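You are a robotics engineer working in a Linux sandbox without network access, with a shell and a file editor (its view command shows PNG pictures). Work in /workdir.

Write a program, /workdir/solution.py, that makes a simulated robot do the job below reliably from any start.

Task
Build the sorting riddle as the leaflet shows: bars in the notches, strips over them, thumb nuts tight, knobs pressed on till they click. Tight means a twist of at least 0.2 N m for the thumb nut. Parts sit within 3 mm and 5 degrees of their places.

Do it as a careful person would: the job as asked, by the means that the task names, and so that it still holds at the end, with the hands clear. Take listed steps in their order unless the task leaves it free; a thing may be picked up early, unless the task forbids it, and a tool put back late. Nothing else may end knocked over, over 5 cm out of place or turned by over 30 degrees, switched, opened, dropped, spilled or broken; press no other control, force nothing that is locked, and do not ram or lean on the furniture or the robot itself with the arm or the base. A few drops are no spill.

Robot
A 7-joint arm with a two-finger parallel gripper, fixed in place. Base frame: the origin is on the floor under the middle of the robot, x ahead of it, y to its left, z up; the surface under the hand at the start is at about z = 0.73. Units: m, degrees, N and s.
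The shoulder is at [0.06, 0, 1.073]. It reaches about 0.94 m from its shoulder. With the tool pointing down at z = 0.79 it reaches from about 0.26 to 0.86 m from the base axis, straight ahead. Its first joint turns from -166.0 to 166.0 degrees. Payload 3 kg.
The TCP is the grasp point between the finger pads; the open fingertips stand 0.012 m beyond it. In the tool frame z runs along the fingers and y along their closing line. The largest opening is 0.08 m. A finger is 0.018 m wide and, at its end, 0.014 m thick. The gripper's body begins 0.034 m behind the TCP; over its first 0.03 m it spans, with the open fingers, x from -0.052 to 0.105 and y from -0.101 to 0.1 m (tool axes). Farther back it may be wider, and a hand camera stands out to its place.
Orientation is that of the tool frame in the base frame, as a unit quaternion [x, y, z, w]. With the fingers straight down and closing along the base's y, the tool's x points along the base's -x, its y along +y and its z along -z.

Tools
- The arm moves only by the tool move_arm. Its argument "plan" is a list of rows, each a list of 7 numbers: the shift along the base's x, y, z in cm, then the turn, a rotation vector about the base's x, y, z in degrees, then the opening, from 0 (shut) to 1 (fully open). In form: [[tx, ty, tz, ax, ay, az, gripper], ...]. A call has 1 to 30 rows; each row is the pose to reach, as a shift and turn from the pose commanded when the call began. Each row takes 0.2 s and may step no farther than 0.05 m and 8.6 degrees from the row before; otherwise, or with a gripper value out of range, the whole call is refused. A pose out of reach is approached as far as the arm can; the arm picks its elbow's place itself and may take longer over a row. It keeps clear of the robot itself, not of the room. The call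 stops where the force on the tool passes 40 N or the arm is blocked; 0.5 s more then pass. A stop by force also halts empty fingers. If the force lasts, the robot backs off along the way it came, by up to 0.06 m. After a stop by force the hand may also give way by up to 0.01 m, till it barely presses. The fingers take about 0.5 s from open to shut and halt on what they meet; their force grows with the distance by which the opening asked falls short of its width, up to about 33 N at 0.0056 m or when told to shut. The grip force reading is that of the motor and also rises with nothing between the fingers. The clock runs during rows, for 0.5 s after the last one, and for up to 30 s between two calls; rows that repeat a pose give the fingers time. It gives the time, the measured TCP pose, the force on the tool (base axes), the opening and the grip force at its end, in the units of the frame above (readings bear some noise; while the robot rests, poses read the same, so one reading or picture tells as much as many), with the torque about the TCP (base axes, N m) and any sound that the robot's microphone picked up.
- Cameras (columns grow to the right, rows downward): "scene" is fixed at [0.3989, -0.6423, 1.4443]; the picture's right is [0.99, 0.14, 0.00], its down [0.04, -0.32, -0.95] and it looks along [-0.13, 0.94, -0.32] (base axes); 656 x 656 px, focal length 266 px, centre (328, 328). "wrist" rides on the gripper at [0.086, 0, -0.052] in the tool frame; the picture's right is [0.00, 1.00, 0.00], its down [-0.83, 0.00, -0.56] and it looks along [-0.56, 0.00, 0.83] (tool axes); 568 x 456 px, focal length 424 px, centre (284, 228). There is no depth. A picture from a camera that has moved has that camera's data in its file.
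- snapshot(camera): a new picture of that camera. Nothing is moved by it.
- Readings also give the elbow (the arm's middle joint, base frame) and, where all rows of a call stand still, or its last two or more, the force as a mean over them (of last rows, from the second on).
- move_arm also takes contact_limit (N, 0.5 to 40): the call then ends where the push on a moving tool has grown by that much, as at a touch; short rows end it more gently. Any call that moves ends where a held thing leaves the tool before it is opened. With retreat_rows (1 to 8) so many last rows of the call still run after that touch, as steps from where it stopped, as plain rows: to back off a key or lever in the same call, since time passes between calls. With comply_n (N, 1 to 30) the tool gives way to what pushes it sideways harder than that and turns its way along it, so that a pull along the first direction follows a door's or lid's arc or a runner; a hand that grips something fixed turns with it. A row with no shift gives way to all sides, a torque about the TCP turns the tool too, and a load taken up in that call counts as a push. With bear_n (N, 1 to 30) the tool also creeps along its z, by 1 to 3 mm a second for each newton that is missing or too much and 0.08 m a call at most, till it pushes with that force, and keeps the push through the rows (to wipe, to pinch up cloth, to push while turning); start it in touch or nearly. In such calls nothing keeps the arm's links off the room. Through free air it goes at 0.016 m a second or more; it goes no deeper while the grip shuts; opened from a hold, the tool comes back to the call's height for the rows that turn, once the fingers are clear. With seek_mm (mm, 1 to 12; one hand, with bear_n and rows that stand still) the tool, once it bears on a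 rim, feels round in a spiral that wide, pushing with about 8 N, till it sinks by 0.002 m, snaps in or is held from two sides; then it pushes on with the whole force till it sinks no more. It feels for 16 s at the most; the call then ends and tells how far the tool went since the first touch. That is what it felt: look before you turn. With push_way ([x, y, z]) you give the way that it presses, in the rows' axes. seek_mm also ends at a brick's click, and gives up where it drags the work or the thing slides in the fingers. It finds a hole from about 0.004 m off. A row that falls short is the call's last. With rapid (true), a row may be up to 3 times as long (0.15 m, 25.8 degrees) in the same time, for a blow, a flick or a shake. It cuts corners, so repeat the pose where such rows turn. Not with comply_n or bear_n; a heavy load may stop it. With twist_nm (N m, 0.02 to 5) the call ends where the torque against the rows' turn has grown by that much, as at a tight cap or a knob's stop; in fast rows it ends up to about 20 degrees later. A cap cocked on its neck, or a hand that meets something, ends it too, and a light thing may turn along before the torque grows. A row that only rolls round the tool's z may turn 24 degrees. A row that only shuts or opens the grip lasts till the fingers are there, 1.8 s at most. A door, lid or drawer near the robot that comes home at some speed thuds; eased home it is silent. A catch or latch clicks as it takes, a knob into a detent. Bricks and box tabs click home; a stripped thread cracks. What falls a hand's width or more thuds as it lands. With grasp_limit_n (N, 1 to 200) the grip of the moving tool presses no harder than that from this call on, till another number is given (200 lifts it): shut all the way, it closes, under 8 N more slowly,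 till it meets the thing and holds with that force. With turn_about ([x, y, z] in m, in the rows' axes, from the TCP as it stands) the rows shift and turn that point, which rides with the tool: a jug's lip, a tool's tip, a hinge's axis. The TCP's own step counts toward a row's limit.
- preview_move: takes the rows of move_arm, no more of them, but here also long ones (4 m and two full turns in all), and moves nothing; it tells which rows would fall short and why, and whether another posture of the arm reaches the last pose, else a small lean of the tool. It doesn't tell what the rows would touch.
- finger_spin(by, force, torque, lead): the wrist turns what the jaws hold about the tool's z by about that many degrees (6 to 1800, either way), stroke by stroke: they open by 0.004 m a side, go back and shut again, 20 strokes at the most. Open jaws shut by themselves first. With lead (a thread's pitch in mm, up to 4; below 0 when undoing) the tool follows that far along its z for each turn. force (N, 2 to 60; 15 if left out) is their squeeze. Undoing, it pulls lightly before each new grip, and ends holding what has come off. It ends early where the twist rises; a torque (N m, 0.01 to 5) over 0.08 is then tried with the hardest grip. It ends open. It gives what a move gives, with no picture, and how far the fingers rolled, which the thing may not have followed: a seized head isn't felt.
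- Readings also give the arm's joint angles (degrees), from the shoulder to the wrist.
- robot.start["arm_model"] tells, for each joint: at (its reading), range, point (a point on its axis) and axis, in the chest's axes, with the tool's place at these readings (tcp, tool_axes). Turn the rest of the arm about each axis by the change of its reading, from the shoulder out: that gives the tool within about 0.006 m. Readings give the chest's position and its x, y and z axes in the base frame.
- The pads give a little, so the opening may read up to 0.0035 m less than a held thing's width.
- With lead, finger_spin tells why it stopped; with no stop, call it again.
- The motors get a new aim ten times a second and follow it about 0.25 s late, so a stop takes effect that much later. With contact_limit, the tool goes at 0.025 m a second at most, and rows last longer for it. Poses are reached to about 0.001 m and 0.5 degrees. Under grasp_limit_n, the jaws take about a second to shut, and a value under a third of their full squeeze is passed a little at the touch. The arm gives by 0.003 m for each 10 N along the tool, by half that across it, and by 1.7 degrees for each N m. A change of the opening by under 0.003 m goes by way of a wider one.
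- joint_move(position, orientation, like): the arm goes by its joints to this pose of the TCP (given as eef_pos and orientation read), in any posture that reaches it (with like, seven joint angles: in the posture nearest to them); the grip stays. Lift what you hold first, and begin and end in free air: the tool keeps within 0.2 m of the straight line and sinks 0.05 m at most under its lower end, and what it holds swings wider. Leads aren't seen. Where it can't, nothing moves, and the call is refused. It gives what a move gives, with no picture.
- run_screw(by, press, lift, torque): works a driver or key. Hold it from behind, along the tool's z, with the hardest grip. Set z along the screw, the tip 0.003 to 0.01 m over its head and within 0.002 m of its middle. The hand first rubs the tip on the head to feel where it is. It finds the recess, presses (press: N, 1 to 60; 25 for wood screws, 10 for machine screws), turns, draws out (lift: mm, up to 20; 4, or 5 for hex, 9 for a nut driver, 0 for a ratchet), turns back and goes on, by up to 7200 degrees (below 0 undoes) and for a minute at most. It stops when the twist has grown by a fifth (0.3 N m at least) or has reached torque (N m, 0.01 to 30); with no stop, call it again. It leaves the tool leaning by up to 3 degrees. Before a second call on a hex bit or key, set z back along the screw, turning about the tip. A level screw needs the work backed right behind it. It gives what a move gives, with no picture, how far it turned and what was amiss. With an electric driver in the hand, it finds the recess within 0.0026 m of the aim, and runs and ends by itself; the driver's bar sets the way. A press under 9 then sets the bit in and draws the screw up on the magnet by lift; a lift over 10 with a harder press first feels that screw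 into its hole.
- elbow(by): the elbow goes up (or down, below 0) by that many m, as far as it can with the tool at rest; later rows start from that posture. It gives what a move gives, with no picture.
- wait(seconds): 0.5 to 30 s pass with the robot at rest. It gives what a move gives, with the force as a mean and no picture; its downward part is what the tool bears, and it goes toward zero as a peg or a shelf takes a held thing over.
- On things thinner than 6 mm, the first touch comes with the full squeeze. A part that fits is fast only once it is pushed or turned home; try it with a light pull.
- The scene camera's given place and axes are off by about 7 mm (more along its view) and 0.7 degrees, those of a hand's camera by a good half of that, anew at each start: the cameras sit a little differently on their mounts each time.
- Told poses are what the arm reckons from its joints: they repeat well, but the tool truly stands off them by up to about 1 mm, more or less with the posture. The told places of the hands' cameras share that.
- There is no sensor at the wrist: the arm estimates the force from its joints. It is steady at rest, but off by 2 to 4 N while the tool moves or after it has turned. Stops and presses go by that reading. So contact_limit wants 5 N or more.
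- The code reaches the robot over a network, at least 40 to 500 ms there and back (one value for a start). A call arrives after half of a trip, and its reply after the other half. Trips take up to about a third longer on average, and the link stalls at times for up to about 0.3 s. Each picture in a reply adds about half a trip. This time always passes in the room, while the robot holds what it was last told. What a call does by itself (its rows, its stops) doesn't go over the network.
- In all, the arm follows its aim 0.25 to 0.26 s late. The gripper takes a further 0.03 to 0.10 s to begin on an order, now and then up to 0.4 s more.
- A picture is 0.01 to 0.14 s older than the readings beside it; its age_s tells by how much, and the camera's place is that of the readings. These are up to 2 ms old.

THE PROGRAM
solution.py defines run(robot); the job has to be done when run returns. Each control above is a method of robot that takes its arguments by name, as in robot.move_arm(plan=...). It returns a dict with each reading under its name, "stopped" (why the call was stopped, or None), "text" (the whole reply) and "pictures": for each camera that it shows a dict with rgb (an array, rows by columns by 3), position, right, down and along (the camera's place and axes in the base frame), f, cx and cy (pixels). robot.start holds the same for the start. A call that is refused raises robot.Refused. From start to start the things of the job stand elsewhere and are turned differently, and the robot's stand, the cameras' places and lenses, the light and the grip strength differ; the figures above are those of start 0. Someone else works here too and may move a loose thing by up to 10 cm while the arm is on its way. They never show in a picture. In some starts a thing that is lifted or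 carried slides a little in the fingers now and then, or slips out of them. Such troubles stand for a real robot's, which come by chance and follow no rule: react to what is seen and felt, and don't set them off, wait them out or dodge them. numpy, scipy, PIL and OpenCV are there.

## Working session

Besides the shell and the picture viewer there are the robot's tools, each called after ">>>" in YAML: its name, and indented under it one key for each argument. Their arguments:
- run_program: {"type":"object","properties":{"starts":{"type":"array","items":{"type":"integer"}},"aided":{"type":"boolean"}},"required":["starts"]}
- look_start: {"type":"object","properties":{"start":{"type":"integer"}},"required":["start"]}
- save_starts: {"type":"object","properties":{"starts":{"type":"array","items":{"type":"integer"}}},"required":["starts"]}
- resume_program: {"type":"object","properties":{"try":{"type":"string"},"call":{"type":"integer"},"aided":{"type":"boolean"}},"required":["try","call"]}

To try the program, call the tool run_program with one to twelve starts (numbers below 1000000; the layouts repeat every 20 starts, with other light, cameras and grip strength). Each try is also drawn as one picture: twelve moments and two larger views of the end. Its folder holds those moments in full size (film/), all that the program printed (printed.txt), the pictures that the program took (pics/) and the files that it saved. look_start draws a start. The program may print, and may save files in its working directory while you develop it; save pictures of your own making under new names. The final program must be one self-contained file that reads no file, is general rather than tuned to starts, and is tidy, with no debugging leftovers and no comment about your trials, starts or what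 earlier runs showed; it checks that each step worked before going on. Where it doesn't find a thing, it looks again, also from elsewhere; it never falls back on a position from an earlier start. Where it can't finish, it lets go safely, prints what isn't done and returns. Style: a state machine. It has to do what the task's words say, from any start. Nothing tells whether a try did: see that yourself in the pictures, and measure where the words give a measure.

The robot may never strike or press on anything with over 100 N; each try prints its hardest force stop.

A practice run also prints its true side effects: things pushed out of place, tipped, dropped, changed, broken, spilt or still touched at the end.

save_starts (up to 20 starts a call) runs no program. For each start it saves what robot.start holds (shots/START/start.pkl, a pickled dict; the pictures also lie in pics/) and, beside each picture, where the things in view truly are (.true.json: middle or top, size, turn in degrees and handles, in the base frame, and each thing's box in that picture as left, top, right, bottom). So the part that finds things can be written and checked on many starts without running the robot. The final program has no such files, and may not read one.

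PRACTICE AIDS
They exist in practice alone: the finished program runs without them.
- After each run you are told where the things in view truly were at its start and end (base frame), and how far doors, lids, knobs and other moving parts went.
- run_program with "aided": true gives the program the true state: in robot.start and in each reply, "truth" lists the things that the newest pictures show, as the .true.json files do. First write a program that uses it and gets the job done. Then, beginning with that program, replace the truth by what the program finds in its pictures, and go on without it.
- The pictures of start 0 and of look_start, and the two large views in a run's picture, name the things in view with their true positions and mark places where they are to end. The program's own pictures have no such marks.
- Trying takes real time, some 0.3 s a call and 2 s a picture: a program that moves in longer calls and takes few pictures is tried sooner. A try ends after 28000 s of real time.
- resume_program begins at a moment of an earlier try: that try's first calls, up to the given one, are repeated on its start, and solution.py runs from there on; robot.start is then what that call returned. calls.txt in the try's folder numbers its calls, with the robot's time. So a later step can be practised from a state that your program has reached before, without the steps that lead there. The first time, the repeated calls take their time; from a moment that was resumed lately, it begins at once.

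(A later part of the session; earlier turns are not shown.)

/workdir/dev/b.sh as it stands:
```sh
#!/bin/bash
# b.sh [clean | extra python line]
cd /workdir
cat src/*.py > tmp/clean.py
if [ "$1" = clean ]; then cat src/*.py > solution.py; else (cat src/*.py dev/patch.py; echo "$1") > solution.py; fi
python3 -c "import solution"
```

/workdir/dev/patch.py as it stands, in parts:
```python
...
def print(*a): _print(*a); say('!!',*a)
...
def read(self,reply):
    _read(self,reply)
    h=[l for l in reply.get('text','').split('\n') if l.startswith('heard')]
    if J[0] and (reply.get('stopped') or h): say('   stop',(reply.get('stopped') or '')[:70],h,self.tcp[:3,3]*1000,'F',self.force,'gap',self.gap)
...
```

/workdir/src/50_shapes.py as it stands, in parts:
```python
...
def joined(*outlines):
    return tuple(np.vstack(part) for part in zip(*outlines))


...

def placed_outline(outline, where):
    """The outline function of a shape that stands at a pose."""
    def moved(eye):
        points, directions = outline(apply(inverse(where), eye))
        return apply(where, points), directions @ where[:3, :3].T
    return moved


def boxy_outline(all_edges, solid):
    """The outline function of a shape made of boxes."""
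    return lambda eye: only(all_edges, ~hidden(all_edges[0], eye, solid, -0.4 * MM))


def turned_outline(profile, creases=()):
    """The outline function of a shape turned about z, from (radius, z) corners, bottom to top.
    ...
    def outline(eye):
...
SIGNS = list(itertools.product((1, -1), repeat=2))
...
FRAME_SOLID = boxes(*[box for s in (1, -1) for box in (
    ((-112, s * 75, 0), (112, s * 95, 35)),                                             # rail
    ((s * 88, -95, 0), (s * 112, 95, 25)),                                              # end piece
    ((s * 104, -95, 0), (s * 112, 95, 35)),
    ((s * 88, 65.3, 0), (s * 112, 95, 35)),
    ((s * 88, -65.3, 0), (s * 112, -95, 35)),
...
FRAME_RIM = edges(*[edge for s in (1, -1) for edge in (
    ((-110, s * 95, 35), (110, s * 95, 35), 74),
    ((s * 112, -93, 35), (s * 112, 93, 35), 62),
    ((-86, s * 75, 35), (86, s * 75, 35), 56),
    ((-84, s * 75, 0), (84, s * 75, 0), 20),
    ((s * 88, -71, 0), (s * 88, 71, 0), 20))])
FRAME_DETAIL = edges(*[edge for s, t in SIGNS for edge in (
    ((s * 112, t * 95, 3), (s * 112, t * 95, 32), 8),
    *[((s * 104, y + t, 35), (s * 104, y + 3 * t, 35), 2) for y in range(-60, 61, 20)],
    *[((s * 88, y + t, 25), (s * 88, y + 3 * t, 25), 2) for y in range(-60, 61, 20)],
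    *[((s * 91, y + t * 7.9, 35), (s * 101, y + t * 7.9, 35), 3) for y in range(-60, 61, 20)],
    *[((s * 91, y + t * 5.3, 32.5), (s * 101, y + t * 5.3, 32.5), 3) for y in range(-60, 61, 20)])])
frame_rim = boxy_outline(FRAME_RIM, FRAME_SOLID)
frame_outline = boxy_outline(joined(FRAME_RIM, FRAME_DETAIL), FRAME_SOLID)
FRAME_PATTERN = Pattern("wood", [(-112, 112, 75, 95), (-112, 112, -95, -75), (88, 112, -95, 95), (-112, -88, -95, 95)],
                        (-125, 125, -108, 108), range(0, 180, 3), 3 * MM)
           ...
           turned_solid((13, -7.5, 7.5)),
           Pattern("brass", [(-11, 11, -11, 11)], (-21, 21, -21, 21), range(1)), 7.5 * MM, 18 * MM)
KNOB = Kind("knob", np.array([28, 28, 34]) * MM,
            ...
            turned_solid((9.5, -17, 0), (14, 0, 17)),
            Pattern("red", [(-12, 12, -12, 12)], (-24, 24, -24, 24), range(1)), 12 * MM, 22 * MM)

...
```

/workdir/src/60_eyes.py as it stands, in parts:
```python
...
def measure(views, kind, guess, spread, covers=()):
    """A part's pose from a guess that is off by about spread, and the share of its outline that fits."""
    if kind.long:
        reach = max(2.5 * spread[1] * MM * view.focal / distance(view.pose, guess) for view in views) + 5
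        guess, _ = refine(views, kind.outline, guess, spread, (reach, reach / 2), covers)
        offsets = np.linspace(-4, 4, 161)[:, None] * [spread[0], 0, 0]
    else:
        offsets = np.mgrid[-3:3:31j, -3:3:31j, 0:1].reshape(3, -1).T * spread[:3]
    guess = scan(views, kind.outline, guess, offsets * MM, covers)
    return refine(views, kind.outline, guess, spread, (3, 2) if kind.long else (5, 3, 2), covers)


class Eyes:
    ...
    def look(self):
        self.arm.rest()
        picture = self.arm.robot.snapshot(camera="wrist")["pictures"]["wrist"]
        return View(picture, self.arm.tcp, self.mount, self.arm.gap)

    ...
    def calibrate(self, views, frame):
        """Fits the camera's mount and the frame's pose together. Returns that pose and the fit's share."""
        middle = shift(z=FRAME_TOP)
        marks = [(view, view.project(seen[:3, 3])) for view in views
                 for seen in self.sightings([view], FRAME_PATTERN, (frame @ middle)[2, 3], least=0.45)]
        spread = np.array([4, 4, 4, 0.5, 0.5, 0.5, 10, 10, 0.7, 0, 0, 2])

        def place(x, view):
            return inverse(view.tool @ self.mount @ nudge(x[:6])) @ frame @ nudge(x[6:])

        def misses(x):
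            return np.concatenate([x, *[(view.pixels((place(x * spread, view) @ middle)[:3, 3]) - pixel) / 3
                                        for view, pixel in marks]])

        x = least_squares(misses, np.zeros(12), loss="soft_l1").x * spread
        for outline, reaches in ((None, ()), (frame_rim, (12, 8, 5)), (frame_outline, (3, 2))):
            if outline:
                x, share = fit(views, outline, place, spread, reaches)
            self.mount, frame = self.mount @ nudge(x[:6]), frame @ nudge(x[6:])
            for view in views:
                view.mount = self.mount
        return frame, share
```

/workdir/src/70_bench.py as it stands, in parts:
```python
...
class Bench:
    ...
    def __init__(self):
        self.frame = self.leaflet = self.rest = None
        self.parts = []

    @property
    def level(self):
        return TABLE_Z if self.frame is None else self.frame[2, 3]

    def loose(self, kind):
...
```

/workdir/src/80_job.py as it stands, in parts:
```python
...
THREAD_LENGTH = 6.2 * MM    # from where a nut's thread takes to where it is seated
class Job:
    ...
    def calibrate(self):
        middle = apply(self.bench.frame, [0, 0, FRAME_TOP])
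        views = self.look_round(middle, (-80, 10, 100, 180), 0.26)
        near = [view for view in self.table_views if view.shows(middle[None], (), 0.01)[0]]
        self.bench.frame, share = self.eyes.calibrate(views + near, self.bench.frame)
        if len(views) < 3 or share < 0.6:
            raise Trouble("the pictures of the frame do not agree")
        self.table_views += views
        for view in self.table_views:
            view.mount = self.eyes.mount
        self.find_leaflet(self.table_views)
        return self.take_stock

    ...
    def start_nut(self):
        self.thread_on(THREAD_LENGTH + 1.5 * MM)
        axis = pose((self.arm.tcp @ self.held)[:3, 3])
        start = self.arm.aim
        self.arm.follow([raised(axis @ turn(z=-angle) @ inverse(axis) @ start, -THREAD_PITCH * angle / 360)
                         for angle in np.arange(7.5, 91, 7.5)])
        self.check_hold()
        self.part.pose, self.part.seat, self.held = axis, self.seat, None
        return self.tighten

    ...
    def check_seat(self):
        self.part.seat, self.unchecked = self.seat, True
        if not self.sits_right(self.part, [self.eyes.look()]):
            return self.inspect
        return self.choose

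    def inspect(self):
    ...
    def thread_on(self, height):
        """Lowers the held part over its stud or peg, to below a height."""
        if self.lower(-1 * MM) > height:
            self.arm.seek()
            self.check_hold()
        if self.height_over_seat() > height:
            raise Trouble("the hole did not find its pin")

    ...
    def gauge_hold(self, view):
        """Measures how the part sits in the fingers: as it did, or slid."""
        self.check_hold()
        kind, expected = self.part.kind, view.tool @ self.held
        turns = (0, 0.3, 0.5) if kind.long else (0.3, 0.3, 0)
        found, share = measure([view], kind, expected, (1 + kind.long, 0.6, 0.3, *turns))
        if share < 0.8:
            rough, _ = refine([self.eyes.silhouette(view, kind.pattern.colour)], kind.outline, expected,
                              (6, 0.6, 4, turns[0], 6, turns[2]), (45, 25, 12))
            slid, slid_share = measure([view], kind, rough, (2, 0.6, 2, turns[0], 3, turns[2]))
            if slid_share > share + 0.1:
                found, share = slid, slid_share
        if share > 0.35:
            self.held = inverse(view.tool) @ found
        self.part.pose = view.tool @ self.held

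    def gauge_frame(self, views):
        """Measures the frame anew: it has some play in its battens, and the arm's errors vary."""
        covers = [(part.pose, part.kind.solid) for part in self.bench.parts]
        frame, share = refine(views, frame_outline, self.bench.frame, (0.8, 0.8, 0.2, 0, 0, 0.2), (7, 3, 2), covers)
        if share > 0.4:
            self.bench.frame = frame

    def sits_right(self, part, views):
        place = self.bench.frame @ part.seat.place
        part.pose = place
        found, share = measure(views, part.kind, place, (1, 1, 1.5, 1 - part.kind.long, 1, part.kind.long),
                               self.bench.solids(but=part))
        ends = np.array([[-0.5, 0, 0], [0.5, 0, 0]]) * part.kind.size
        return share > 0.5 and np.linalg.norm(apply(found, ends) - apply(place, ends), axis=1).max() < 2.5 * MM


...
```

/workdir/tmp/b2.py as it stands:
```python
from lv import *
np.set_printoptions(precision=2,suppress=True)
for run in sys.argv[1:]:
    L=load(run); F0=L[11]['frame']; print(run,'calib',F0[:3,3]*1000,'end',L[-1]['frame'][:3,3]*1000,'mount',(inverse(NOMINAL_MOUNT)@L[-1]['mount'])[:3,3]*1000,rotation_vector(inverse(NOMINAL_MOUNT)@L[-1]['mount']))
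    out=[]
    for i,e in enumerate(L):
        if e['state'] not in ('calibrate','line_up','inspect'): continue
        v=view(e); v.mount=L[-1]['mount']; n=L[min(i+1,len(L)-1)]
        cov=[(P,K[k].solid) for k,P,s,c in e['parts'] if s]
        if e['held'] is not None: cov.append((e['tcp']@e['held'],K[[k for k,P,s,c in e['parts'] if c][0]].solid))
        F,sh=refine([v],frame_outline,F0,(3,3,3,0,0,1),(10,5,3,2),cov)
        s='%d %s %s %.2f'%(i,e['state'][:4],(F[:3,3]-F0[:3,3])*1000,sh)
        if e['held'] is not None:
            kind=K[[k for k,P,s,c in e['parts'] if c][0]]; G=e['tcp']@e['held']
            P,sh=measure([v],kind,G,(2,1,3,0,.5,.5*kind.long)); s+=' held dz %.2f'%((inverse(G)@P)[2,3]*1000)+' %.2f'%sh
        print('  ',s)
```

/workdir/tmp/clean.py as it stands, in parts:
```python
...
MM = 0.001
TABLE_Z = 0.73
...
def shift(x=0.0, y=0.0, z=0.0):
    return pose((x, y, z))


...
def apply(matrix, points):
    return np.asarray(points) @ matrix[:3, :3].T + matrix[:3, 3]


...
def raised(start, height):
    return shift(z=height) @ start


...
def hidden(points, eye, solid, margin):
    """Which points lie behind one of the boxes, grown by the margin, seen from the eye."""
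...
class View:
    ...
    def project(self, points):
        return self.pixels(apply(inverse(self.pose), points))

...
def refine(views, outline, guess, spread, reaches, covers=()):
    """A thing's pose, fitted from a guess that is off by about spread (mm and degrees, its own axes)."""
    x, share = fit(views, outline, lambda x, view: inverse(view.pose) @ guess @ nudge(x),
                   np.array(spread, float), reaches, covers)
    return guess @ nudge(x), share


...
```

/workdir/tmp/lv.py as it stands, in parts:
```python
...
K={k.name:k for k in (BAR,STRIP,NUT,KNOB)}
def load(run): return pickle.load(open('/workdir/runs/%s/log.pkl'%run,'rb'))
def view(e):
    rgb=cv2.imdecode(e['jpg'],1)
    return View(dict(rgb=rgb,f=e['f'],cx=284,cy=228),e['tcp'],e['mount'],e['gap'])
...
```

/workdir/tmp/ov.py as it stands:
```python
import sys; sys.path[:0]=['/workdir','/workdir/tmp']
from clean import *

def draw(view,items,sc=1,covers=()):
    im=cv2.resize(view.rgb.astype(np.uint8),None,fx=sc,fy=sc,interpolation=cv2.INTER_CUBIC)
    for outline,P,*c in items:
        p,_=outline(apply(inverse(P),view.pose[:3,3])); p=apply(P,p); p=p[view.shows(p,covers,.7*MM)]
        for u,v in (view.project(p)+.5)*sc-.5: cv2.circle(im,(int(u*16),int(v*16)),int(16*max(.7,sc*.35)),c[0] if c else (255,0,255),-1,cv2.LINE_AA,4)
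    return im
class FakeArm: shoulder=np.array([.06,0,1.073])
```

View /workdir/tmp/o.png

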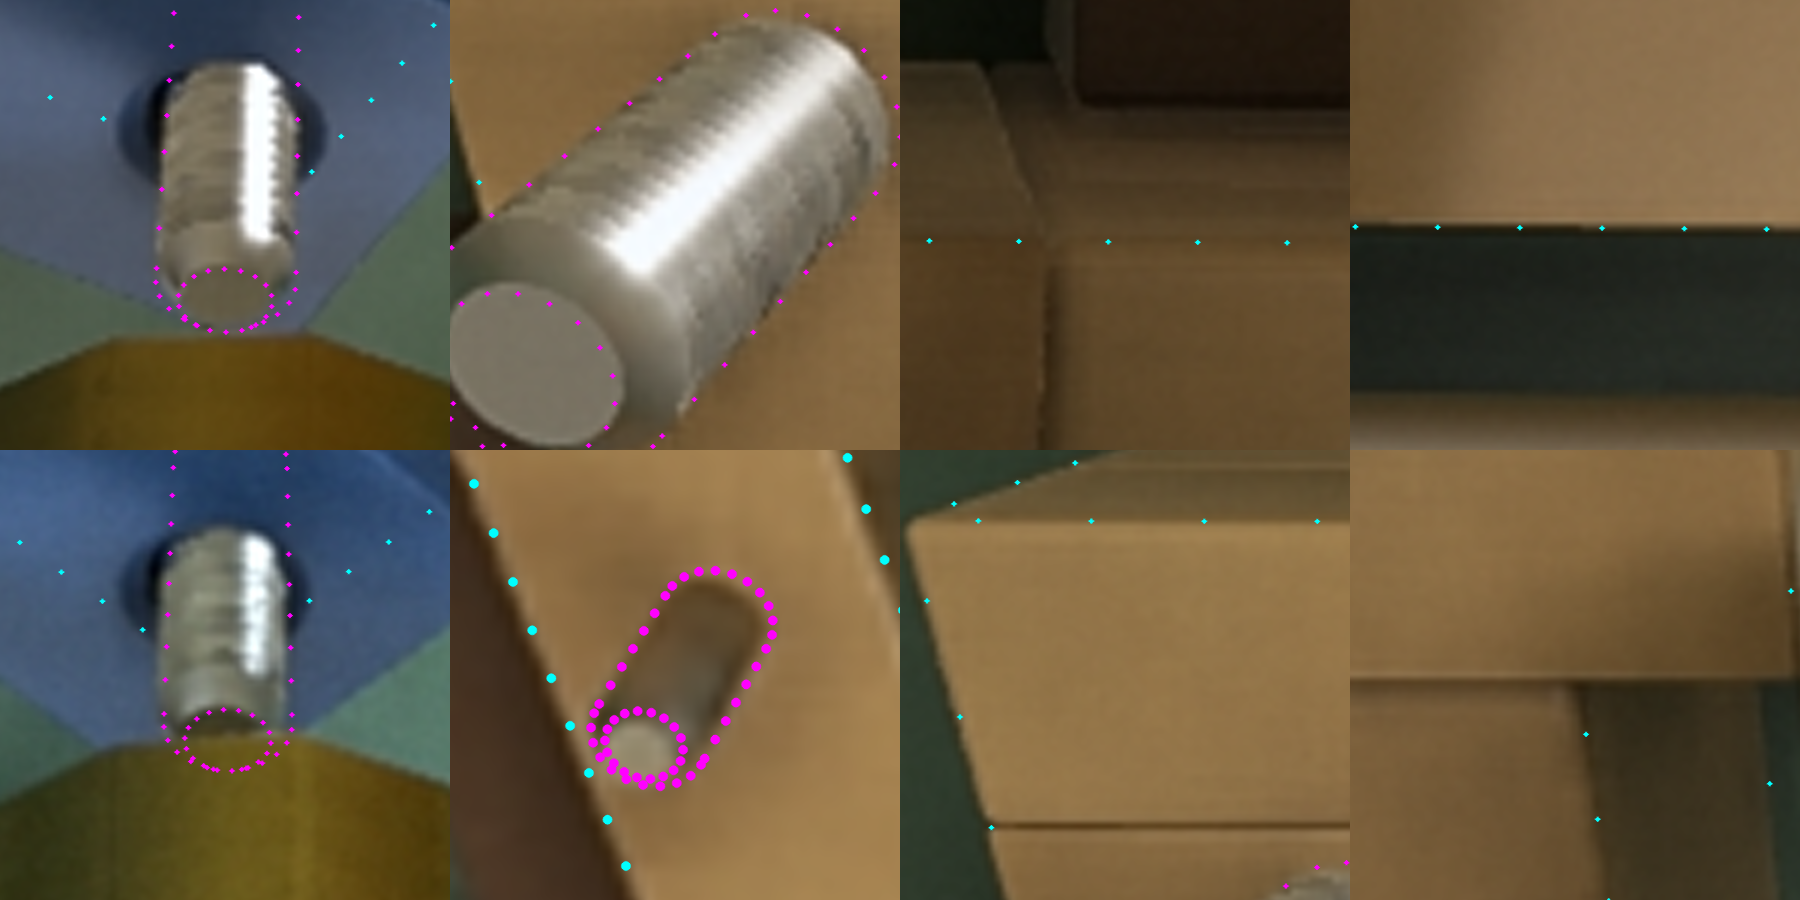

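```bash
cd /workdir && python3 - <<'EOF'
p='src/50_shapes.py'; s=open(p).read()
s=s.replace('''    ((-110, s * 95, 35), (110, s * 95, 35), 74),
''','''    ((-86, s * 94.7, 34.7), (86, s * 94.7, 34.7), 56),
    ((90, s * 95, 35), (110, s * 95, 35), 8),
    ((-90, s * 95, 35), (-110, s * 95, 35), 8),
''')
s=s.replace("((-86, s * 75, 35), (86, s * 75, 35), 56),","((-86, s * 75.3, 34.7), (86, s * 75.3, 34.7), 56),")
s=s.replace('''frame_rim = boxy_outline(FRAME_RIM, FRAME_SOLID)
frame_outline = boxy_outline(joined(FRAME_RIM, FRAME_DETAIL), FRAME_SOLID)
''','''stud_outline = turned_outline([(2.85, 35), (2.85, 53), (2, 55)], creases=[(2, 55)])
peg_outline = turned_outline([(2.85, 35), (2.85, 47), (1.7, 49)], creases=[(1.7, 49)])
frame_rim = boxy_outline(FRAME_RIM, FRAME_SOLID)
frame_outline = joined_outline(boxy_outline(joined(FRAME_RIM, FRAME_DETAIL), FRAME_SOLID),
                               *[placed_outline(stud_outline, shift(s * 100 * MM, t * 85 * MM)) for s, t in SIGNS],
                               *[placed_outline(peg_outline, shift(y=s * 85 * MM)) for s in (1, -1)])
''')
s=s.replace('''def placed_outline(''','''def joined_outline(*outlines):
    return lambda eye: joined(*[outline(eye) for outline in outlines])


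def placed_outline(''')
s=s.replace("hidden(all_edges[0], eye, solid, -0.4 * MM)","hidden(all_edges[0], eye, solid, -0.5 * MM)")
s=s.replace("7.5 * MM, 18 * MM)","7.5 * MM, 21 * MM)").replace("12 * MM, 22 * MM)","12 * MM, 25 * MM)")
open(p,'w').write(s)
p='src/60_eyes.py'; s=open(p).read()
s=s.replace("for view in views) + 5\n        guess, _ = refine(views, kind.outline, guess, spread, (reach, reach / 2), covers)","for view in views) + 2\n        guess, _ = refine(views, kind.outline, guess, spread, (reach, reach / 2 + 1), covers)")
s=s.replace("10, 10, 0.7, 0, 0, 2]","10, 10, 0.4, 0, 0, 2]")
open(p,'w').write(s)
p='src/70_bench.py'; s=open(p).read()
s=s.replace('''        self.parts = []

    @property
    def level(self):
        return TABLE_Z if self.frame is None else self.frame[2, 3]
''','''        self.level = TABLE_Z
        self.parts = []
''')
open(p,'w').write(s)
p='src/80_job.py'; s=open(p).read()
s=s.replace('''        self.table_views += views
''','''        self.bench.level = self.bench.frame[2, 3]
        self.table_views += views
''')
s=s.replace('''        frame, share = refine(views, frame_outline, self.bench.frame, (0.8, 0.8, 0.2, 0, 0, 0.2), (7, 3, 2), covers)
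''','''        guess = raised(self.bench.frame, self.bench.level - self.bench.frame[2, 3])
        frame, share = refine(views, frame_outline, guess, (0.8, 0.8, 0.2, 0, 0, 0.2), (10, 6, 3, 2), covers)
''')
s=s.replace('''(1, 1, 1.5, 1 - part.kind.long, 1, part.kind.long),''','''(0.5, 0.5, 0.7, 1 - part.kind.long, 0.4, 0.3 * part.kind.long),''')
s=s.replace("return share > 0.5 and np.linalg.norm(apply(found","return share > 0.7 and np.linalg.norm(apply(found")
s=s.replace('''        if not self.sits_right(self.part, [self.eyes.look()]):
            return self.inspect
        return self.choose
''','''        self.part.pose = self.bench.frame @ self.seat.place
        views = [self.eyes.look()]
        self.gauge_frame(views)
        return self.choose if self.sits_right(self.part, views) else self.inspect
''')
s=s.replace("self.thread_on(THREAD_LENGTH + 1.5 * MM)","self.thread_on(THREAD_LENGTH + 2.3 * MM)")
s=s.replace("(1 + kind.long, 0.6, 0.3, *turns)","(1 + kind.long, 0.8, 0.3, *turns)")
open(p,'w').write(s)
EOF
dev/b.sh "Job.MOST_TROUBLES=0"; cd tmp; python3 b2.py 020_start1 020_start3 | awk 'NR<3||/35|38|40|43|45|calib/'
```

```text
020_start1 calib [ 617.54 -119.94  729.68] end [ 618.38 -119.76  729.09] mount [ 3.26 -0.37  1.45] [ 0.03  0.34 -0.24]
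   7 cali [-0.04  0.12 -0.2 ] 0.94
   12 line [0.21 0.14 0.38] 0.94 held dz 0.10 0.99
   27 line [1.26 0.34 0.45] 0.99 held dz 0.01 0.88
   32 insp [ 0.4  -0.43  0.02] 0.95
   35 line [ 0.84 -0.11  0.78] 0.96 held dz 0.74 0.98
   38 line [-0.15  0.81  2.03] 1.00 held dz -0.15 1.00
   40 insp [ 0.86 -0.57 -0.37] 0.96
   43 line [ 1.14 -0.5   0.79] 0.98 held dz 0.13 0.84
020_start3 calib [487.   457.47 729.19] end [486.56 458.65 729.05] mount [-0.9   4.76 -8.84] [0.18 0.54 0.25]
   7 cali [-0.25  0.12  0.38] 0.95
   32 insp [0.35 0.84 0.19] 0.89
   35 line [-0.83  1.17  0.54] 0.90 held dz 0.73 0.98
   38 insp [ 0.23  0.59 -0.09] 0.93
   40 line [-0.89  1.69  1.17] 0.96 held dz 0.09 1.00
   42 insp [0.43 0.44 0.41] 0.97
   43 insp [0.32 0.97 0.01] 0.95
   45 line [-0.77  0.76 -0.07] 1.00 held dz -0.08 0.92
```

>>> run_program:
  starts: [1,3,16]

```text
start 1: the program ran to its end; ended at 295 s after 207 calls; force stops 0; side effects: none; picture: runs/021_start1/film.png
truly, at the start (base frame, m): aluminium bar middle [0.501, 0.175, 0.753], turned 0.0 degrees; aluminium bar middle [0.534, 0.178, 0.753], turned 0.0 degrees; aluminium bar middle [0.568, 0.182, 0.753], turned 0.0 degrees; aluminium bar middle [0.602, 0.185, 0.753], turned 0.0 degrees; aluminium bar middle [0.636, 0.189, 0.753], turned 0.0 degrees; aluminium bar middle [0.67, 0.192, 0.753], turned 0.0 degrees; aluminium bar middle [0.704, 0.196, 0.753], turned 0.0 degrees; clamp strip middle [0.405, -0.078, 0.735], turned 69.0 degrees; clamp strip middle [0.489, -0.528, 0.735], turned 38.0 degrees; thumb nut middle [0.768, -0.271, 0.737], turned 20.0 degrees; thumb nut middle [0.789, -0.331, 0.737], turned 106.0 degrees; thumb nut middle [0.479, -0.246, 0.737], turned 22.0 degrees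; thumb nut middle [0.453, -0.412, 0.737], turned 3.0 degrees; red knob middle [0.742, -0.431, 0.747], turned -162.0 degrees; red knob middle [0.567, -0.289, 0.747], turned -118.0 degrees; riddle frame middle [0.618, -0.12, 0.757], turned -90.0 degrees
truly, at the end (base frame, m): aluminium bar middle [0.679, -0.12, 0.761], turned 180.0 degrees; aluminium bar middle [0.659, -0.12, 0.761], turned 180.0 degrees; aluminium bar middle [0.619, -0.12, 0.761], turned 0.0 degrees; aluminium bar middle [0.599, -0.119, 0.761], turned 180.0 degrees; aluminium bar middle [0.639, -0.12, 0.761], turned 180.0 degrees; aluminium bar middle [0.578, -0.12, 0.76], turned 140.0 degrees; aluminium bar middle [0.559, -0.12, 0.76], turned 180.0 degrees; clamp strip middle [0.618, -0.02, 0.771], turned 180.0 degrees; clamp strip middle [0.619, -0.22, 0.771], turned 0.0 degrees; thumb nut middle [0.768, -0.271, 0.737], turned 20.0 degrees; thumb nut middle [0.789, -0.331, 0.737], turned 106.0 degrees; thumb nut middle [0.479, -0.246, 0.737], turned 22.0 degrees; thumb nut middle [0.453, -0.412, 0.737], turned 3.0 degrees; red knob middle [0.742, -0.431, 0.747], turned -162.0 degrees; red knob middle [0.567, -0.289, 0.747], turned -118.0 degrees; riddle frame middle [0.619, -0.12, 0.757], turned -90.0 degrees
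bar 2: it does not sit in its place
Gave up: it does not sit in its place. Not done: bar 2, thumb nut 1, thumb nut 2, thumb nut 3, thumb nut 4, knob 1, knob 2.
real 191 s

start 3: the program ran to its end; ended at 863 s after 402 calls; force stops 0; side effects: none; picture: runs/021_start3/film.png
truly, at the start (base frame, m): aluminium bar middle [0.208, 0.482, 0.753], turned 0.0 degrees; aluminium bar middle [0.216, 0.515, 0.753], turned 0.0 degrees; aluminium bar middle [0.225, 0.548, 0.753], turned 0.0 degrees; aluminium bar middle [0.234, 0.58, 0.753], turned 0.0 degrees; aluminium bar middle [0.242, 0.613, 0.753], turned 0.0 degrees; aluminium bar middle [0.251, 0.646, 0.753], turned 0.0 degrees; aluminium bar middle [0.26, 0.679, 0.753], turned 0.0 degrees; clamp strip middle [0.588, 0.324, 0.735], turned 43.0 degrees; clamp strip middle [0.712, 0.202, 0.735], turned -49.0 degrees; thumb nut middle [0.707, 0.297, 0.737], turned 61.0 degrees; thumb nut middle [0.732, 0.432, 0.737], turned -147.0 degrees; thumb nut middle [0.68, 0.445, 0.737], turned 151.0 degrees; thumb nut middle [0.498, 0.099, 0.737], turned -147.0 degrees; red knob middle [0.646, 0.509, 0.747], turned 75.0 degrees; red knob middle [0.46, 0.184, 0.747], turned 66.0 degrees; bar rest middle [0.234, 0.58, 0.741], turned -15.0 degrees
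truly, at the end (base frame, m): aluminium bar middle [0.5, 0.474, 0.76], turned -135.0 degrees; aluminium bar middle [0.486, 0.46, 0.76], turned 11.0 degrees; aluminium bar middle [0.472, 0.446, 0.761], turned -135.0 degrees; aluminium bar middle [0.458, 0.432, 0.76], turned 9.0 degrees; aluminium bar middle [0.444, 0.418, 0.76], turned 10.0 degrees; aluminium bar middle [0.529, 0.502, 0.761], turned 45.0 degrees; aluminium bar middle [0.514, 0.488, 0.76], turned -135.0 degrees; clamp strip middle [0.557, 0.388, 0.771], turned 45.0 degrees; clamp strip middle [0.416, 0.53, 0.771], turned 45.0 degrees; thumb nut middle [0.617, 0.448, 0.783], turned 40.0 degrees; thumb nut middle [0.497, 0.328, 0.783], turned -21.0 degrees; thumb nut middle [0.476, 0.59, 0.783], turned -92.0 degrees; thumb nut middle [0.356, 0.47, 0.783], turned -136.0 degrees; red knob middle [0.646, 0.509, 0.747], turned 75.0 degrees; red knob middle [0.46, 0.184, 0.747], turned 66.0 degrees; riddle frame middle [0.486, 0.459, 0.757], turned -45.0 degrees
thumb nut 2: it does not sit in its place
Gave up: it does not sit in its place. Not done: thumb nut 2, knob 1, knob 2.
real 893 s

start 16: the program ran to its end; ended at 857 s after 451 calls; force stops 0; side effects: none; picture: runs/021_start16/film.png
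truly, at the start (base frame, m): aluminium bar middle [0.087, 0.586, 0.753], turned 0.0 degrees; aluminium bar middle [0.095, 0.619, 0.753], turned 0.0 degrees; aluminium bar middle [0.102, 0.652, 0.753], turned 0.0 degrees; aluminium bar middle [0.109, 0.685, 0.753], turned 0.0 degrees; aluminium bar middle [0.116, 0.718, 0.753], turned 0.0 degrees; aluminium bar middle [0.124, 0.752, 0.753], turned 0.0 degrees; aluminium bar middle [0.131, 0.785, 0.753], turned 0.0 degrees; clamp strip middle [0.247, 0.407, 0.735], turned 164.0 degrees; clamp strip middle [0.402, 0.336, 0.735], turned -148.0 degrees; thumb nut middle [0.626, 0.427, 0.737], turned -143.0 degrees; thumb nut middle [0.728, 0.247, 0.737], turned -90.0 degrees; thumb nut middle [0.565, 0.291, 0.737], turned -47.0 degrees; thumb nut middle [0.744, 0.463, 0.737], turned -91.0 degrees; red knob middle [0.613, 0.269, 0.747], turned -4.0 degrees; red knob middle [0.488, 0.326, 0.747], turned 21.0 degrees; bar rest middle [0.109, 0.685, 0.741], turned -12.0 degrees
truly, at the end (base frame, m): aluminium bar middle [0.422, 0.607, 0.761], turned -136.0 degrees; aluminium bar middle [0.409, 0.593, 0.761], turned -135.0 degrees; aluminium bar middle [0.394, 0.578, 0.761], turned -135.0 degrees; aluminium bar middle [0.38, 0.564, 0.761], turned -135.0 degrees; aluminium bar middle [0.366, 0.55, 0.761], turned -136.0 degrees; aluminium bar middle [0.351, 0.537, 0.761], turned -136.0 degrees; aluminium bar middle [0.338, 0.522, 0.761], turned -135.0 degrees; clamp strip middle [0.31, 0.636, 0.771], turned -135.0 degrees; clamp strip middle [0.45, 0.494, 0.771], turned 45.0 degrees; thumb nut middle [0.371, 0.695, 0.783], turned -164.0 degrees; thumb nut middle [0.511, 0.552, 0.783], turned -106.0 degrees; thumb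 nut middle [0.249, 0.576, 0.783], turned -49.0 degrees; thumb nut middle [0.389, 0.433, 0.783], turned 72.0 degrees; red knob middle [0.441, 0.624, 0.783], turned 26.0 degrees; red knob middle [0.319, 0.505, 0.783], turned 50.0 degrees; riddle frame middle [0.38, 0.564, 0.757], turned -46.0 degrees
thumb nut 2: it does not sit in its place
Gave up: it does not sit in its place. Not done: thumb nut 2.
real 930 s
```

```bash
cd /workdir; tail -n 8 runs/021_start1/trace.txt | cut -c1-150; echo; sed -n '/pick thumb nut 1/,$p' runs/021_start16/trace.txt | grep -v 'carry\|line_up\|check_seat' | cut -c1-165; echo; tail -n 14 runs/021_start3/trace.txt | cut -c1-150
```

```text
  283 check_seat clamp strip 2 t185
  284    frame [ 0.1  0.2 -0. ] -0.05
  284    fit clamp strip v39 n1 [-0.6 -0.  -0.2] [-0.  -0.   0.2] 1.00
  284 inspect clamp strip 2 t186
  293    frame [ 0.1 -0.1  0.1] 0.16
  293    fit bar v41 n2 [0.  0.9 2.2] [ 0.   0.  -0.1] 1.00
  293 !! bar 2: it does not sit in its place
  295 !! Gave up: it does not sit in its place. Not done: bar 2, thumb nut 1, thumb nut 2, thumb nut 3, thumb nut 4, knob 1, knob 2.

  307 pick thumb nut 1 t204
  314    fit thumb nut v43 n1 [ 1.2 -0.4  0.8] [ 0.   0.1 -0. ] 0.92
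  318    held [0.6 0.  7.1] [ 0.3 -0.3 -0.2] gap 0.0269 38.3 polar [ 29.9   0.6   0.7  -0.1  -0.4 120.2] stretch 0.508 [29.1, 38.5, 0.7, 117.4, -1.4, 23.7, -119.2]
  324    fit thumb nut v44 n1 [-0.1 -0.3 -0.2] [-0.   0.1 -0. ] 0.91
  324    frame [ 0.5  1.  -0. ] -0.14
  328 start_nut thumb nut 1 t216
  329    stop stopped in row 5: the force on the tool changed by as much as was aske [] [249.2 576.1 800.4] F [-0.9 -0.5 -1.6] gap 0.0269
  329    lowered to 10.6 F [-0.9 -0.5 -1.6]
  337    stop stopped in row 3: it sank and bears again, or is held from two sides;  [] [249.9 575.7 797.3] F [-0.6 -0.9  4.1] gap 0.0269
  340 tighten thumb nut 1 t245
  415    frame [-1.  -0.7  0.2] -0.11
  415    fit thumb nut v45 n1 [0.4 0.3 1.1] [-1.   0.1  0. ] 0.84
  415 pick thumb nut 2 t384
  422    fit thumb nut v46 n1 [ 1.4 -0.5  0.9] [0.  0.1 0. ] 0.92
  425    held [0.3 0.  7.3] [-0.1  0.   0. ] gap 0.0252 38.3 polar [ 20.2   0.7   0.7   0.1   0.1 114.8] stretch 0.636 [21.2, 55.6, -1.3, 82.6, 1.5, 42.0, -115.6]
  431    fit thumb nut v47 n1 [-0.2 -0.4 -0.1] [0.1 0.2 0. ] 0.90
  431    frame [ 0.7  0.7 -0.3] -0.12
  434 start_nut thumb nut 2 t399
  436    stop stopped in row 6: the force on the tool changed by as much as was aske [] [510.2 551.5 800.5] F [-0.2 -0.3 -0.6] gap 0.0252
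  436    lowered to 10.6 F [-0.2 -0.3 -0.6]
  446    stop stopped in row 3: it sank and bears again, or is held from two sides;  [] [512.4 554.9 797.5] F [ 0.  -0.7  4.8] gap 0.0252
  449 tighten thumb nut 2 t435
  527    frame [ 0.3 -1.7  0.1] 0.25
  527    fit thumb nut v48 n1 [1.  0.3 1.2] [-0.7  0.2  0. ] 0.92
  527 pick thumb nut 3 t572
  535    fit thumb nut v49 n1 [ 1.5 -0.5  0.8] [0. 0. 0.] 0.96
  539    held [0.1 0.  7.5] [ 0.  -0.2 -0.1] gap 0.0272 38.1 polar [ 36.9   0.7   0.7  -0.1   0.1 113.2] stretch 0.634 [33.0, 55.2, 4.8, 83.5, -6.1, 41.5, -109.8]
  546    fit thumb nut v50 n1 [-0.3 -0.4 -0.2] [-0.   0.1  0. ] 0.93
  546    frame [ 1.2  0.7 -0.1] 0.21
  549    fit thumb nut v51 n1 [ 0.1 -0.  -0.1] [-0.   0.1  0. ] 0.93
  549    frame [ 0.1  0.3 -0.1] 0.01
  552 start_nut thumb nut 3 t586
  554    stop stopped in row 7: the force on the tool changed by as much as was aske [] [368.7 696.3 800.9] F [0.1 0.1 0.3] gap 0.0272
  554    lowered to 10.7 F [0.1 0.1 0.3]
  562    stop stopped in row 3: it sank and bears again, or is held from two sides;  [] [371.1 694.1 797.9] F [0.6 0.1 4.9] gap 0.0272
  565 tighten thumb nut 3 t609
  638    frame [1.4 0.3 0.1] -0.58
  638    fit thumb nut v52 n1 [-1.8  1.3  0.9] [-0.3 -0.1  0. ] 0.33
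  638 inspect thumb nut 3 t707
  648    frame [-3.1 -0.3  0.2] -0.02
  648    fit bar v54 n2 [0.  0.4 0.8] [ 0.   0.  -0.1] 0.99
  648    fit bar v54 n2 [-0.1 -0.3  0.7] [ 0.   0.1 -0. ] 0.99
  648    fit bar v54 n2 [-0.1 -0.   0.8] [ 0.   0.1 -0. ] 0.99
  648    fit bar v54 n2 [-0.2  0.4  1.1] [ 0.  -0.  -0.1] 1.00
  648    fit bar v54 n2 [-0.3  0.4  1.2] [-0.  -0.1  0. ] 0.99
  648    fit bar v54 n2 [0.  0.1 0.9] [ 0.   0.1 -0.1] 1.00
  648    fit bar v54 n2 [-0.3 -0.   1.2] [-0. -0. -0.] 0.99
  648    fit clamp strip v54 n2 [-0.8 -0.1  1.2] [-0.   0.1  0.2] 1.00
  648    fit clamp strip v54 n2 [0.1 0.3 0.3] [ 0.  -0.1  0.1] 1.00
  648    fit thumb nut v54 n2 [-0.5 -0.7  0.5] [-1.4 -0.1  0. ] 0.85
  648    fit thumb nut v54 n2 [-0.7 -0.   0.2] [-0.2 -0.1  0. ] 1.00
  648    fit thumb nut v54 n2 [0.  0.1 0.8] [-1.5 -0.1 -0. ] 0.85
  648 pick thumb nut 4 t712
  655    fit thumb nut v55 n1 [1.  0.6 0.7] [-0.  0.  0.] 0.80
  659    held [-1.1  0.   8.6] [  0.3 -20.1   0. ] gap 0.0255 38.4 polar [ 34.1   0.8   0.7 -11.  -16.7 145.9] stretch 0.700 [36.5, 73.7, -2.0, 52.9, -15.6, 38.0, -1
  659 park thumb nut 4 t716
  668    fit thumb nut v56 n1 [-0.4 -0.4  0.5] [ 0.   0.1 -0. ] 0.86
  671    stop stopped in row 7: the force on the tool changed by as much as was aske [] [673.1 363.2 746.4] F [1.8 0.2 0.1] gap 0.0255
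  674 pick thumb nut 4 t728
  680    fit thumb nut v57 n1 [2.6 0.6 0.9] [0. 0. 0.] 0.94
  683    held [-0.3  0.   7.7] [ 0.3 -0.1 -0.1] gap 0.0269 37.6 polar [ 30.6   0.7   0.7  -0.1  -0.2 116.1] stretch 0.635 [27.5, 55.4, 3.8, 83.0, -4.6, 41.5, -113.8]
  688    fit thumb nut v58 n1 [-0.6 -0.4  0. ] [ 0.1  0.  -0. ] 0.94
  688    frame [ 0.4  0.4 -0.4] -0.09
  692 start_nut thumb nut 4 t738
  694    stop stopped in row 6: the force on the tool changed by as much as was aske [] [388.9 432.8 800.5] F [-1.  -1.   0.9] gap 0.0269
  694    lowered to 10.4 F [-1.  -1.   0.9]
  702    stop stopped in row 3: it sank and bears again, or is held from two sides;  [] [392.6 434.5 797.5] F [-0.2 -1.1  5.5] gap 0.0269
  705 tighten thumb nut 4 t761
  784    frame [-0.8 -0.6  0.3] 0.14
  784    fit thumb nut v59 n1 [0.5 0.7 1.2] [-0.9  0.2 -0. ] 0.77
  784 inspect thumb nut 4 t880
  793    frame [0.5 0.2 0. ] 0.01
  793    fit bar v61 n2 [0.2 0.2 0. ] [ 0.  -0.   0.1] 1.00
  793    fit bar v61 n2 [ 0.4 -0.  -0.1] [-0.   0.2  0.1] 0.99
  793    fit bar v61 n2 [ 0.  -0.2  0.3] [ 0.   0.1 -0.1] 0.99
  793    fit bar v61 n2 [ 0.  -0.   0.4] [ 0.  -0.1  0.1] 1.00
  793    fit bar v61 n2 [-0.  -0.1  0.3] [-0.  -0.1  0. ] 1.00
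  793    fit bar v61 n2 [0.  0.  0.3] [0. 0. 0.] 1.00
  793    fit bar v61 n2 [0.1 0.  0.1] [ 0.  -0.1  0.1] 1.00
  793    fit clamp strip v61 n2 [-2.1 -0.2 -0.4] [ 0.  -0.2  0.2] 0.98
  793    fit clamp strip v61 n2 [-1.9 -0.7 -0.9] [ 0.  -0.1  0.2] 0.99
  793    fit thumb nut v61 n2 [ 0.  -0.4  0.4] [-1.4 -0.1  0. ] 0.76
  793    fit thumb nut v61 n2 [-0.6 -0.   0.2] [-0.1 -0.1  0. ] 1.00
  793    fit thumb nut v61 n2 [ 0.3 -0.3  0.1] [-1.1 -0.1 -0. ] 0.88
  793    fit thumb nut v61 n2 [-0.1 -0.3  0.9] [-0.1  0.1 -0. ] 0.77
  793 pick knob 1 t885
  800    fit knob v62 n1 [ 0.5  0.4 -0.5] [-0.1 -0.  -0. ] 0.96
  803    held [ 0.2  0.  11.5] [-0.1 -0.1 -0.1] gap 0.0262 37.3 polar [ 37.4   0.5   0.8  -0.1  -0.1 112.7] stretch 0.463 [43.6, 32.5, -5.3, 127.0, 7.7, 20.8, -118.1
  808    fit knob v63 n1 [-0.4 -0.4  0.2] [-0.   0.2  0. ] 0.98
  808    frame [ 0.5  0.4 -0.2] -0.05
  812 press_knob knob 1 t895
  815    stop stopped in row 12: the force on the tool changed by as much as was ask ['heard: snap'] [319.3 504.9 794.4] F [ 0.2 -0.1  1. ] gap 0.0262
  815    lowered to 0.9 F [ 0.2 -0.1  1. ]
  818    frame [-0.3  0.2 -0. ] 0.03
  818    fit knob v64 n1 [ 0.9  0.1 -0.6] [-0.6  0.2 -0. ] 0.95
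  818 pick knob 2 t902
  823    fit knob v65 n1 [ 0.6  1.  -0.7] [-0.1 -0.  -0. ] 0.99
  827    held [ 0.4  0.  11.6] [0.1 0.2 0. ] gap 0.0262 37.6 polar [ 25.9   0.6   0.8   0.2   0.  124. ] stretch 0.537 [31.7, 40.5, -5.5, 110.5, 7.7, 29.4, -129.2]
  833    fit knob v66 n1 [ 0.1 -0.4  0.3] [-0.   0.3 -0. ] 0.96
  833    frame [ 0.7 -0.1  0.1] -0.09
  836 press_knob knob 2 t913
  839    lowered to 1.5 F [ 0.2 -0.6  2.3]
  841    stop stopped in row 8: the force on the tool changed by as much as was aske ['heard: snap'] [440.3 623.7 794.2] F [-0.7  0.2  1.5] gap 0.0262
  845    frame [-0.5  0.1  0.1] 0.08
  845    fit knob v67 n1 [ 0.6  0.  -0.7] [-0.6  0.2 -0. ] 0.96
  845 inspect knob 2 t924
  854    frame [-0.4 -0.2 -0. ] 0.07
  854    fit bar v69 n2 [-0.  -0.2  0.3] [ 0.  -0.3  0.1] 1.00
  854    fit bar v69 n2 [-0.  -0.1  0.2] [ 0.  -0.1  0.1] 1.00
  854    fit bar v69 n2 [ 0.  -0.2  0.3] [-0.  -0.2 -0.1] 0.99
  854    fit bar v69 n2 [-0.  -0.1  0.4] [ 0.  -0.3  0.2] 1.00
  854    fit bar v69 n2 [-0.  -0.2  0.4] [-0.  -0.4  0.1] 1.00
  854    fit bar v69 n2 [-0.1 -0.   0.4] [ 0.  -0.3  0. ] 1.00
  854    fit bar v69 n2 [ 0.  -0.1  0.4] [ 0.  -0.3  0.2] 1.00
  854    fit clamp strip v69 n2 [-2.  -0.1  0.4] [ 0.  -0.   0.2] 0.98
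  854    fit clamp strip v69 n2 [-1.9 -0.  -0.1] [0.  0.1 0.1] 0.98
  854    fit thumb nut v69 n2 [ 0.1 -0.6  0. ] [-0.8 -0.1 -0. ] 0.74
  854    fit thumb nut v69 n2 [-0.6  0.2  0.3] [-0.2 -0.1  0. ] 1.00
  854    fit thumb nut v69 n2 [ 0.2 -0.5 -0. ] [-0.9  0.1  0. ] 0.68
  854 !! thumb nut 2: it does not sit in its place
  857 !! Gave up: it does not sit in its place. Not done: thumb nut 2.

  848 inspect thumb nut 4 t886
  860    frame [-0.4 -1.6 -0.2] -0.1
  860    fit bar v61 n2 [ 0.  -0.4 -1.2] [-0.  -0.3 -0. ] 0.99
  860    fit bar v61 n2 [ 0.  -0.7 -1. ] [ 0.  -0.3  0.2] 0.99
  860    fit bar v61 n2 [ 0.  -0.2 -1.1] [ 0.  0. -0.] 1.00
  860    fit bar v61 n2 [ 0.  -0.4 -1.3] [ 0. -0. -0.] 0.99
  860    fit bar v61 n2 [ 0.1 -0.3 -1.1] [-0.  -0.1 -0. ] 0.98
  860    fit bar v61 n2 [ 0.  -0.7 -1.2] [ 0.  -0.3  0.1] 1.00
  860    fit bar v61 n2 [ 0.  -0.5 -1.3] [ 0.  -0.1  0.1] 0.99
  860    fit clamp strip v61 n2 [-2.  -0.1  0.4] [-0.   0.2 -0.2] 0.99
  860    fit clamp strip v61 n2 [-1.6  0.1 -0.7] [-0.  -0.1 -0.1] 0.98
  860    fit thumb nut v61 n2 [-0.1 -0.  -0.2] [-0.1 -0.1  0. ] 0.70
  860 !! thumb nut 2: it does not sit in its place
  863 !! Gave up: it does not sit in its place. Not done: thumb nut 2, knob 1, knob 2.
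```

```bash
cd /workdir/tmp && cat > b4.py <<'EOF'
from lv import *
ims=[]
def crop(run,i,mode,sc=3,w=160):
    L=load(run); e=L[i]; v=view(e); n=L[min(i+1,len(L)-1)]
    k,P=[(k,P) for k,P,s,c in e['parts'] if c][0]; kind=K[k]
    if mode=='held': P=e['tcp']@e['held']
    if mode=='pick': P=shift(*P[:2,3],L[11]['frame'][2,3]+kind.size[2]/2)
    P,sh=measure([v],kind,P,(2,2,.01,0,0,0))
    im=draw(v,[(kind.outline,P)],sc); u,x=(v.project(P[:3,3])*sc).astype(int)
    h=int(w*sc/2); im=np.pad(im,((h,h),(h,h),(0,0))); ims.append(im[x:x+2*h,u:u+2*h])
r='021_start16'
crop(r,43,'pick',4,120); crop(r,44,'held'); crop(r,45,'seat',4,120); crop(r,55,'pick',4,120)
crop(r,62,'pick',3); crop(r,63,'held',2.4,200); crop(r,64,'seat',3); crop('021_start3',45,'held')
cv2.imwrite('/workdir/tmp/o.png',np.vstack([np.hstack(ims[i:i+4]) for i in range(0,len(ims),4)])[...,::-1])
EOF
python3 b4.py; python3 - <<'EOF'
import json,glob
for f in glob.glob('/workdir/shots/1/pics/*scene*.true.json'):
    d=json.load(open(f)); d=d if isinstance(d,list) else d.get('things',d)
    seen=set()
    for t in d:
        if t['name'] not in seen: seen.add(t['name']); print(t)
EOF
```

```text
{'name': 'aluminium bar', 'centre': [0.501, 0.175, 0.753], 'size': [0.01, 0.01, 0.206], 'yaw': 0.0, 'tilt': 90, 'foot_top_z': [0.748, 0.758], 'box': [272, 270, 304, 289]}
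{'name': 'clamp strip', 'centre': [0.405, -0.078, 0.735], 'size': [0.19, 0.024, 0.01], 'yaw': 69.0, 'tilt': 0, 'foot_top_z': [0.73, 0.74], 'box': [294, 304, 314, 340]}
{'name': 'thumb nut', 'centre': [0.768, -0.271, 0.737], 'size': [0.026, 0.026, 0.015], 'yaw': 20.0, 'tilt': 0, 'foot_top_z': [0.73, 0.745], 'box': [407, 303, 415, 309]}
{'name': 'red knob', 'centre': [0.742, -0.431, 0.747], 'size': [0.028, 0.028, 0.034], 'yaw': -162.0, 'tilt': 0, 'foot_top_z': [0.73, 0.764], 'box': [443, 323, 453, 335]}
{'name': 'riddle frame', 'centre': [0.618, -0.12, 0.757], 'size': [0.224, 0.19, 0.055], 'yaw': -90.0, 'tilt': 0, 'foot_top_z': [0.73, 0.785], 'box': [317, 275, 395, 330]}
```

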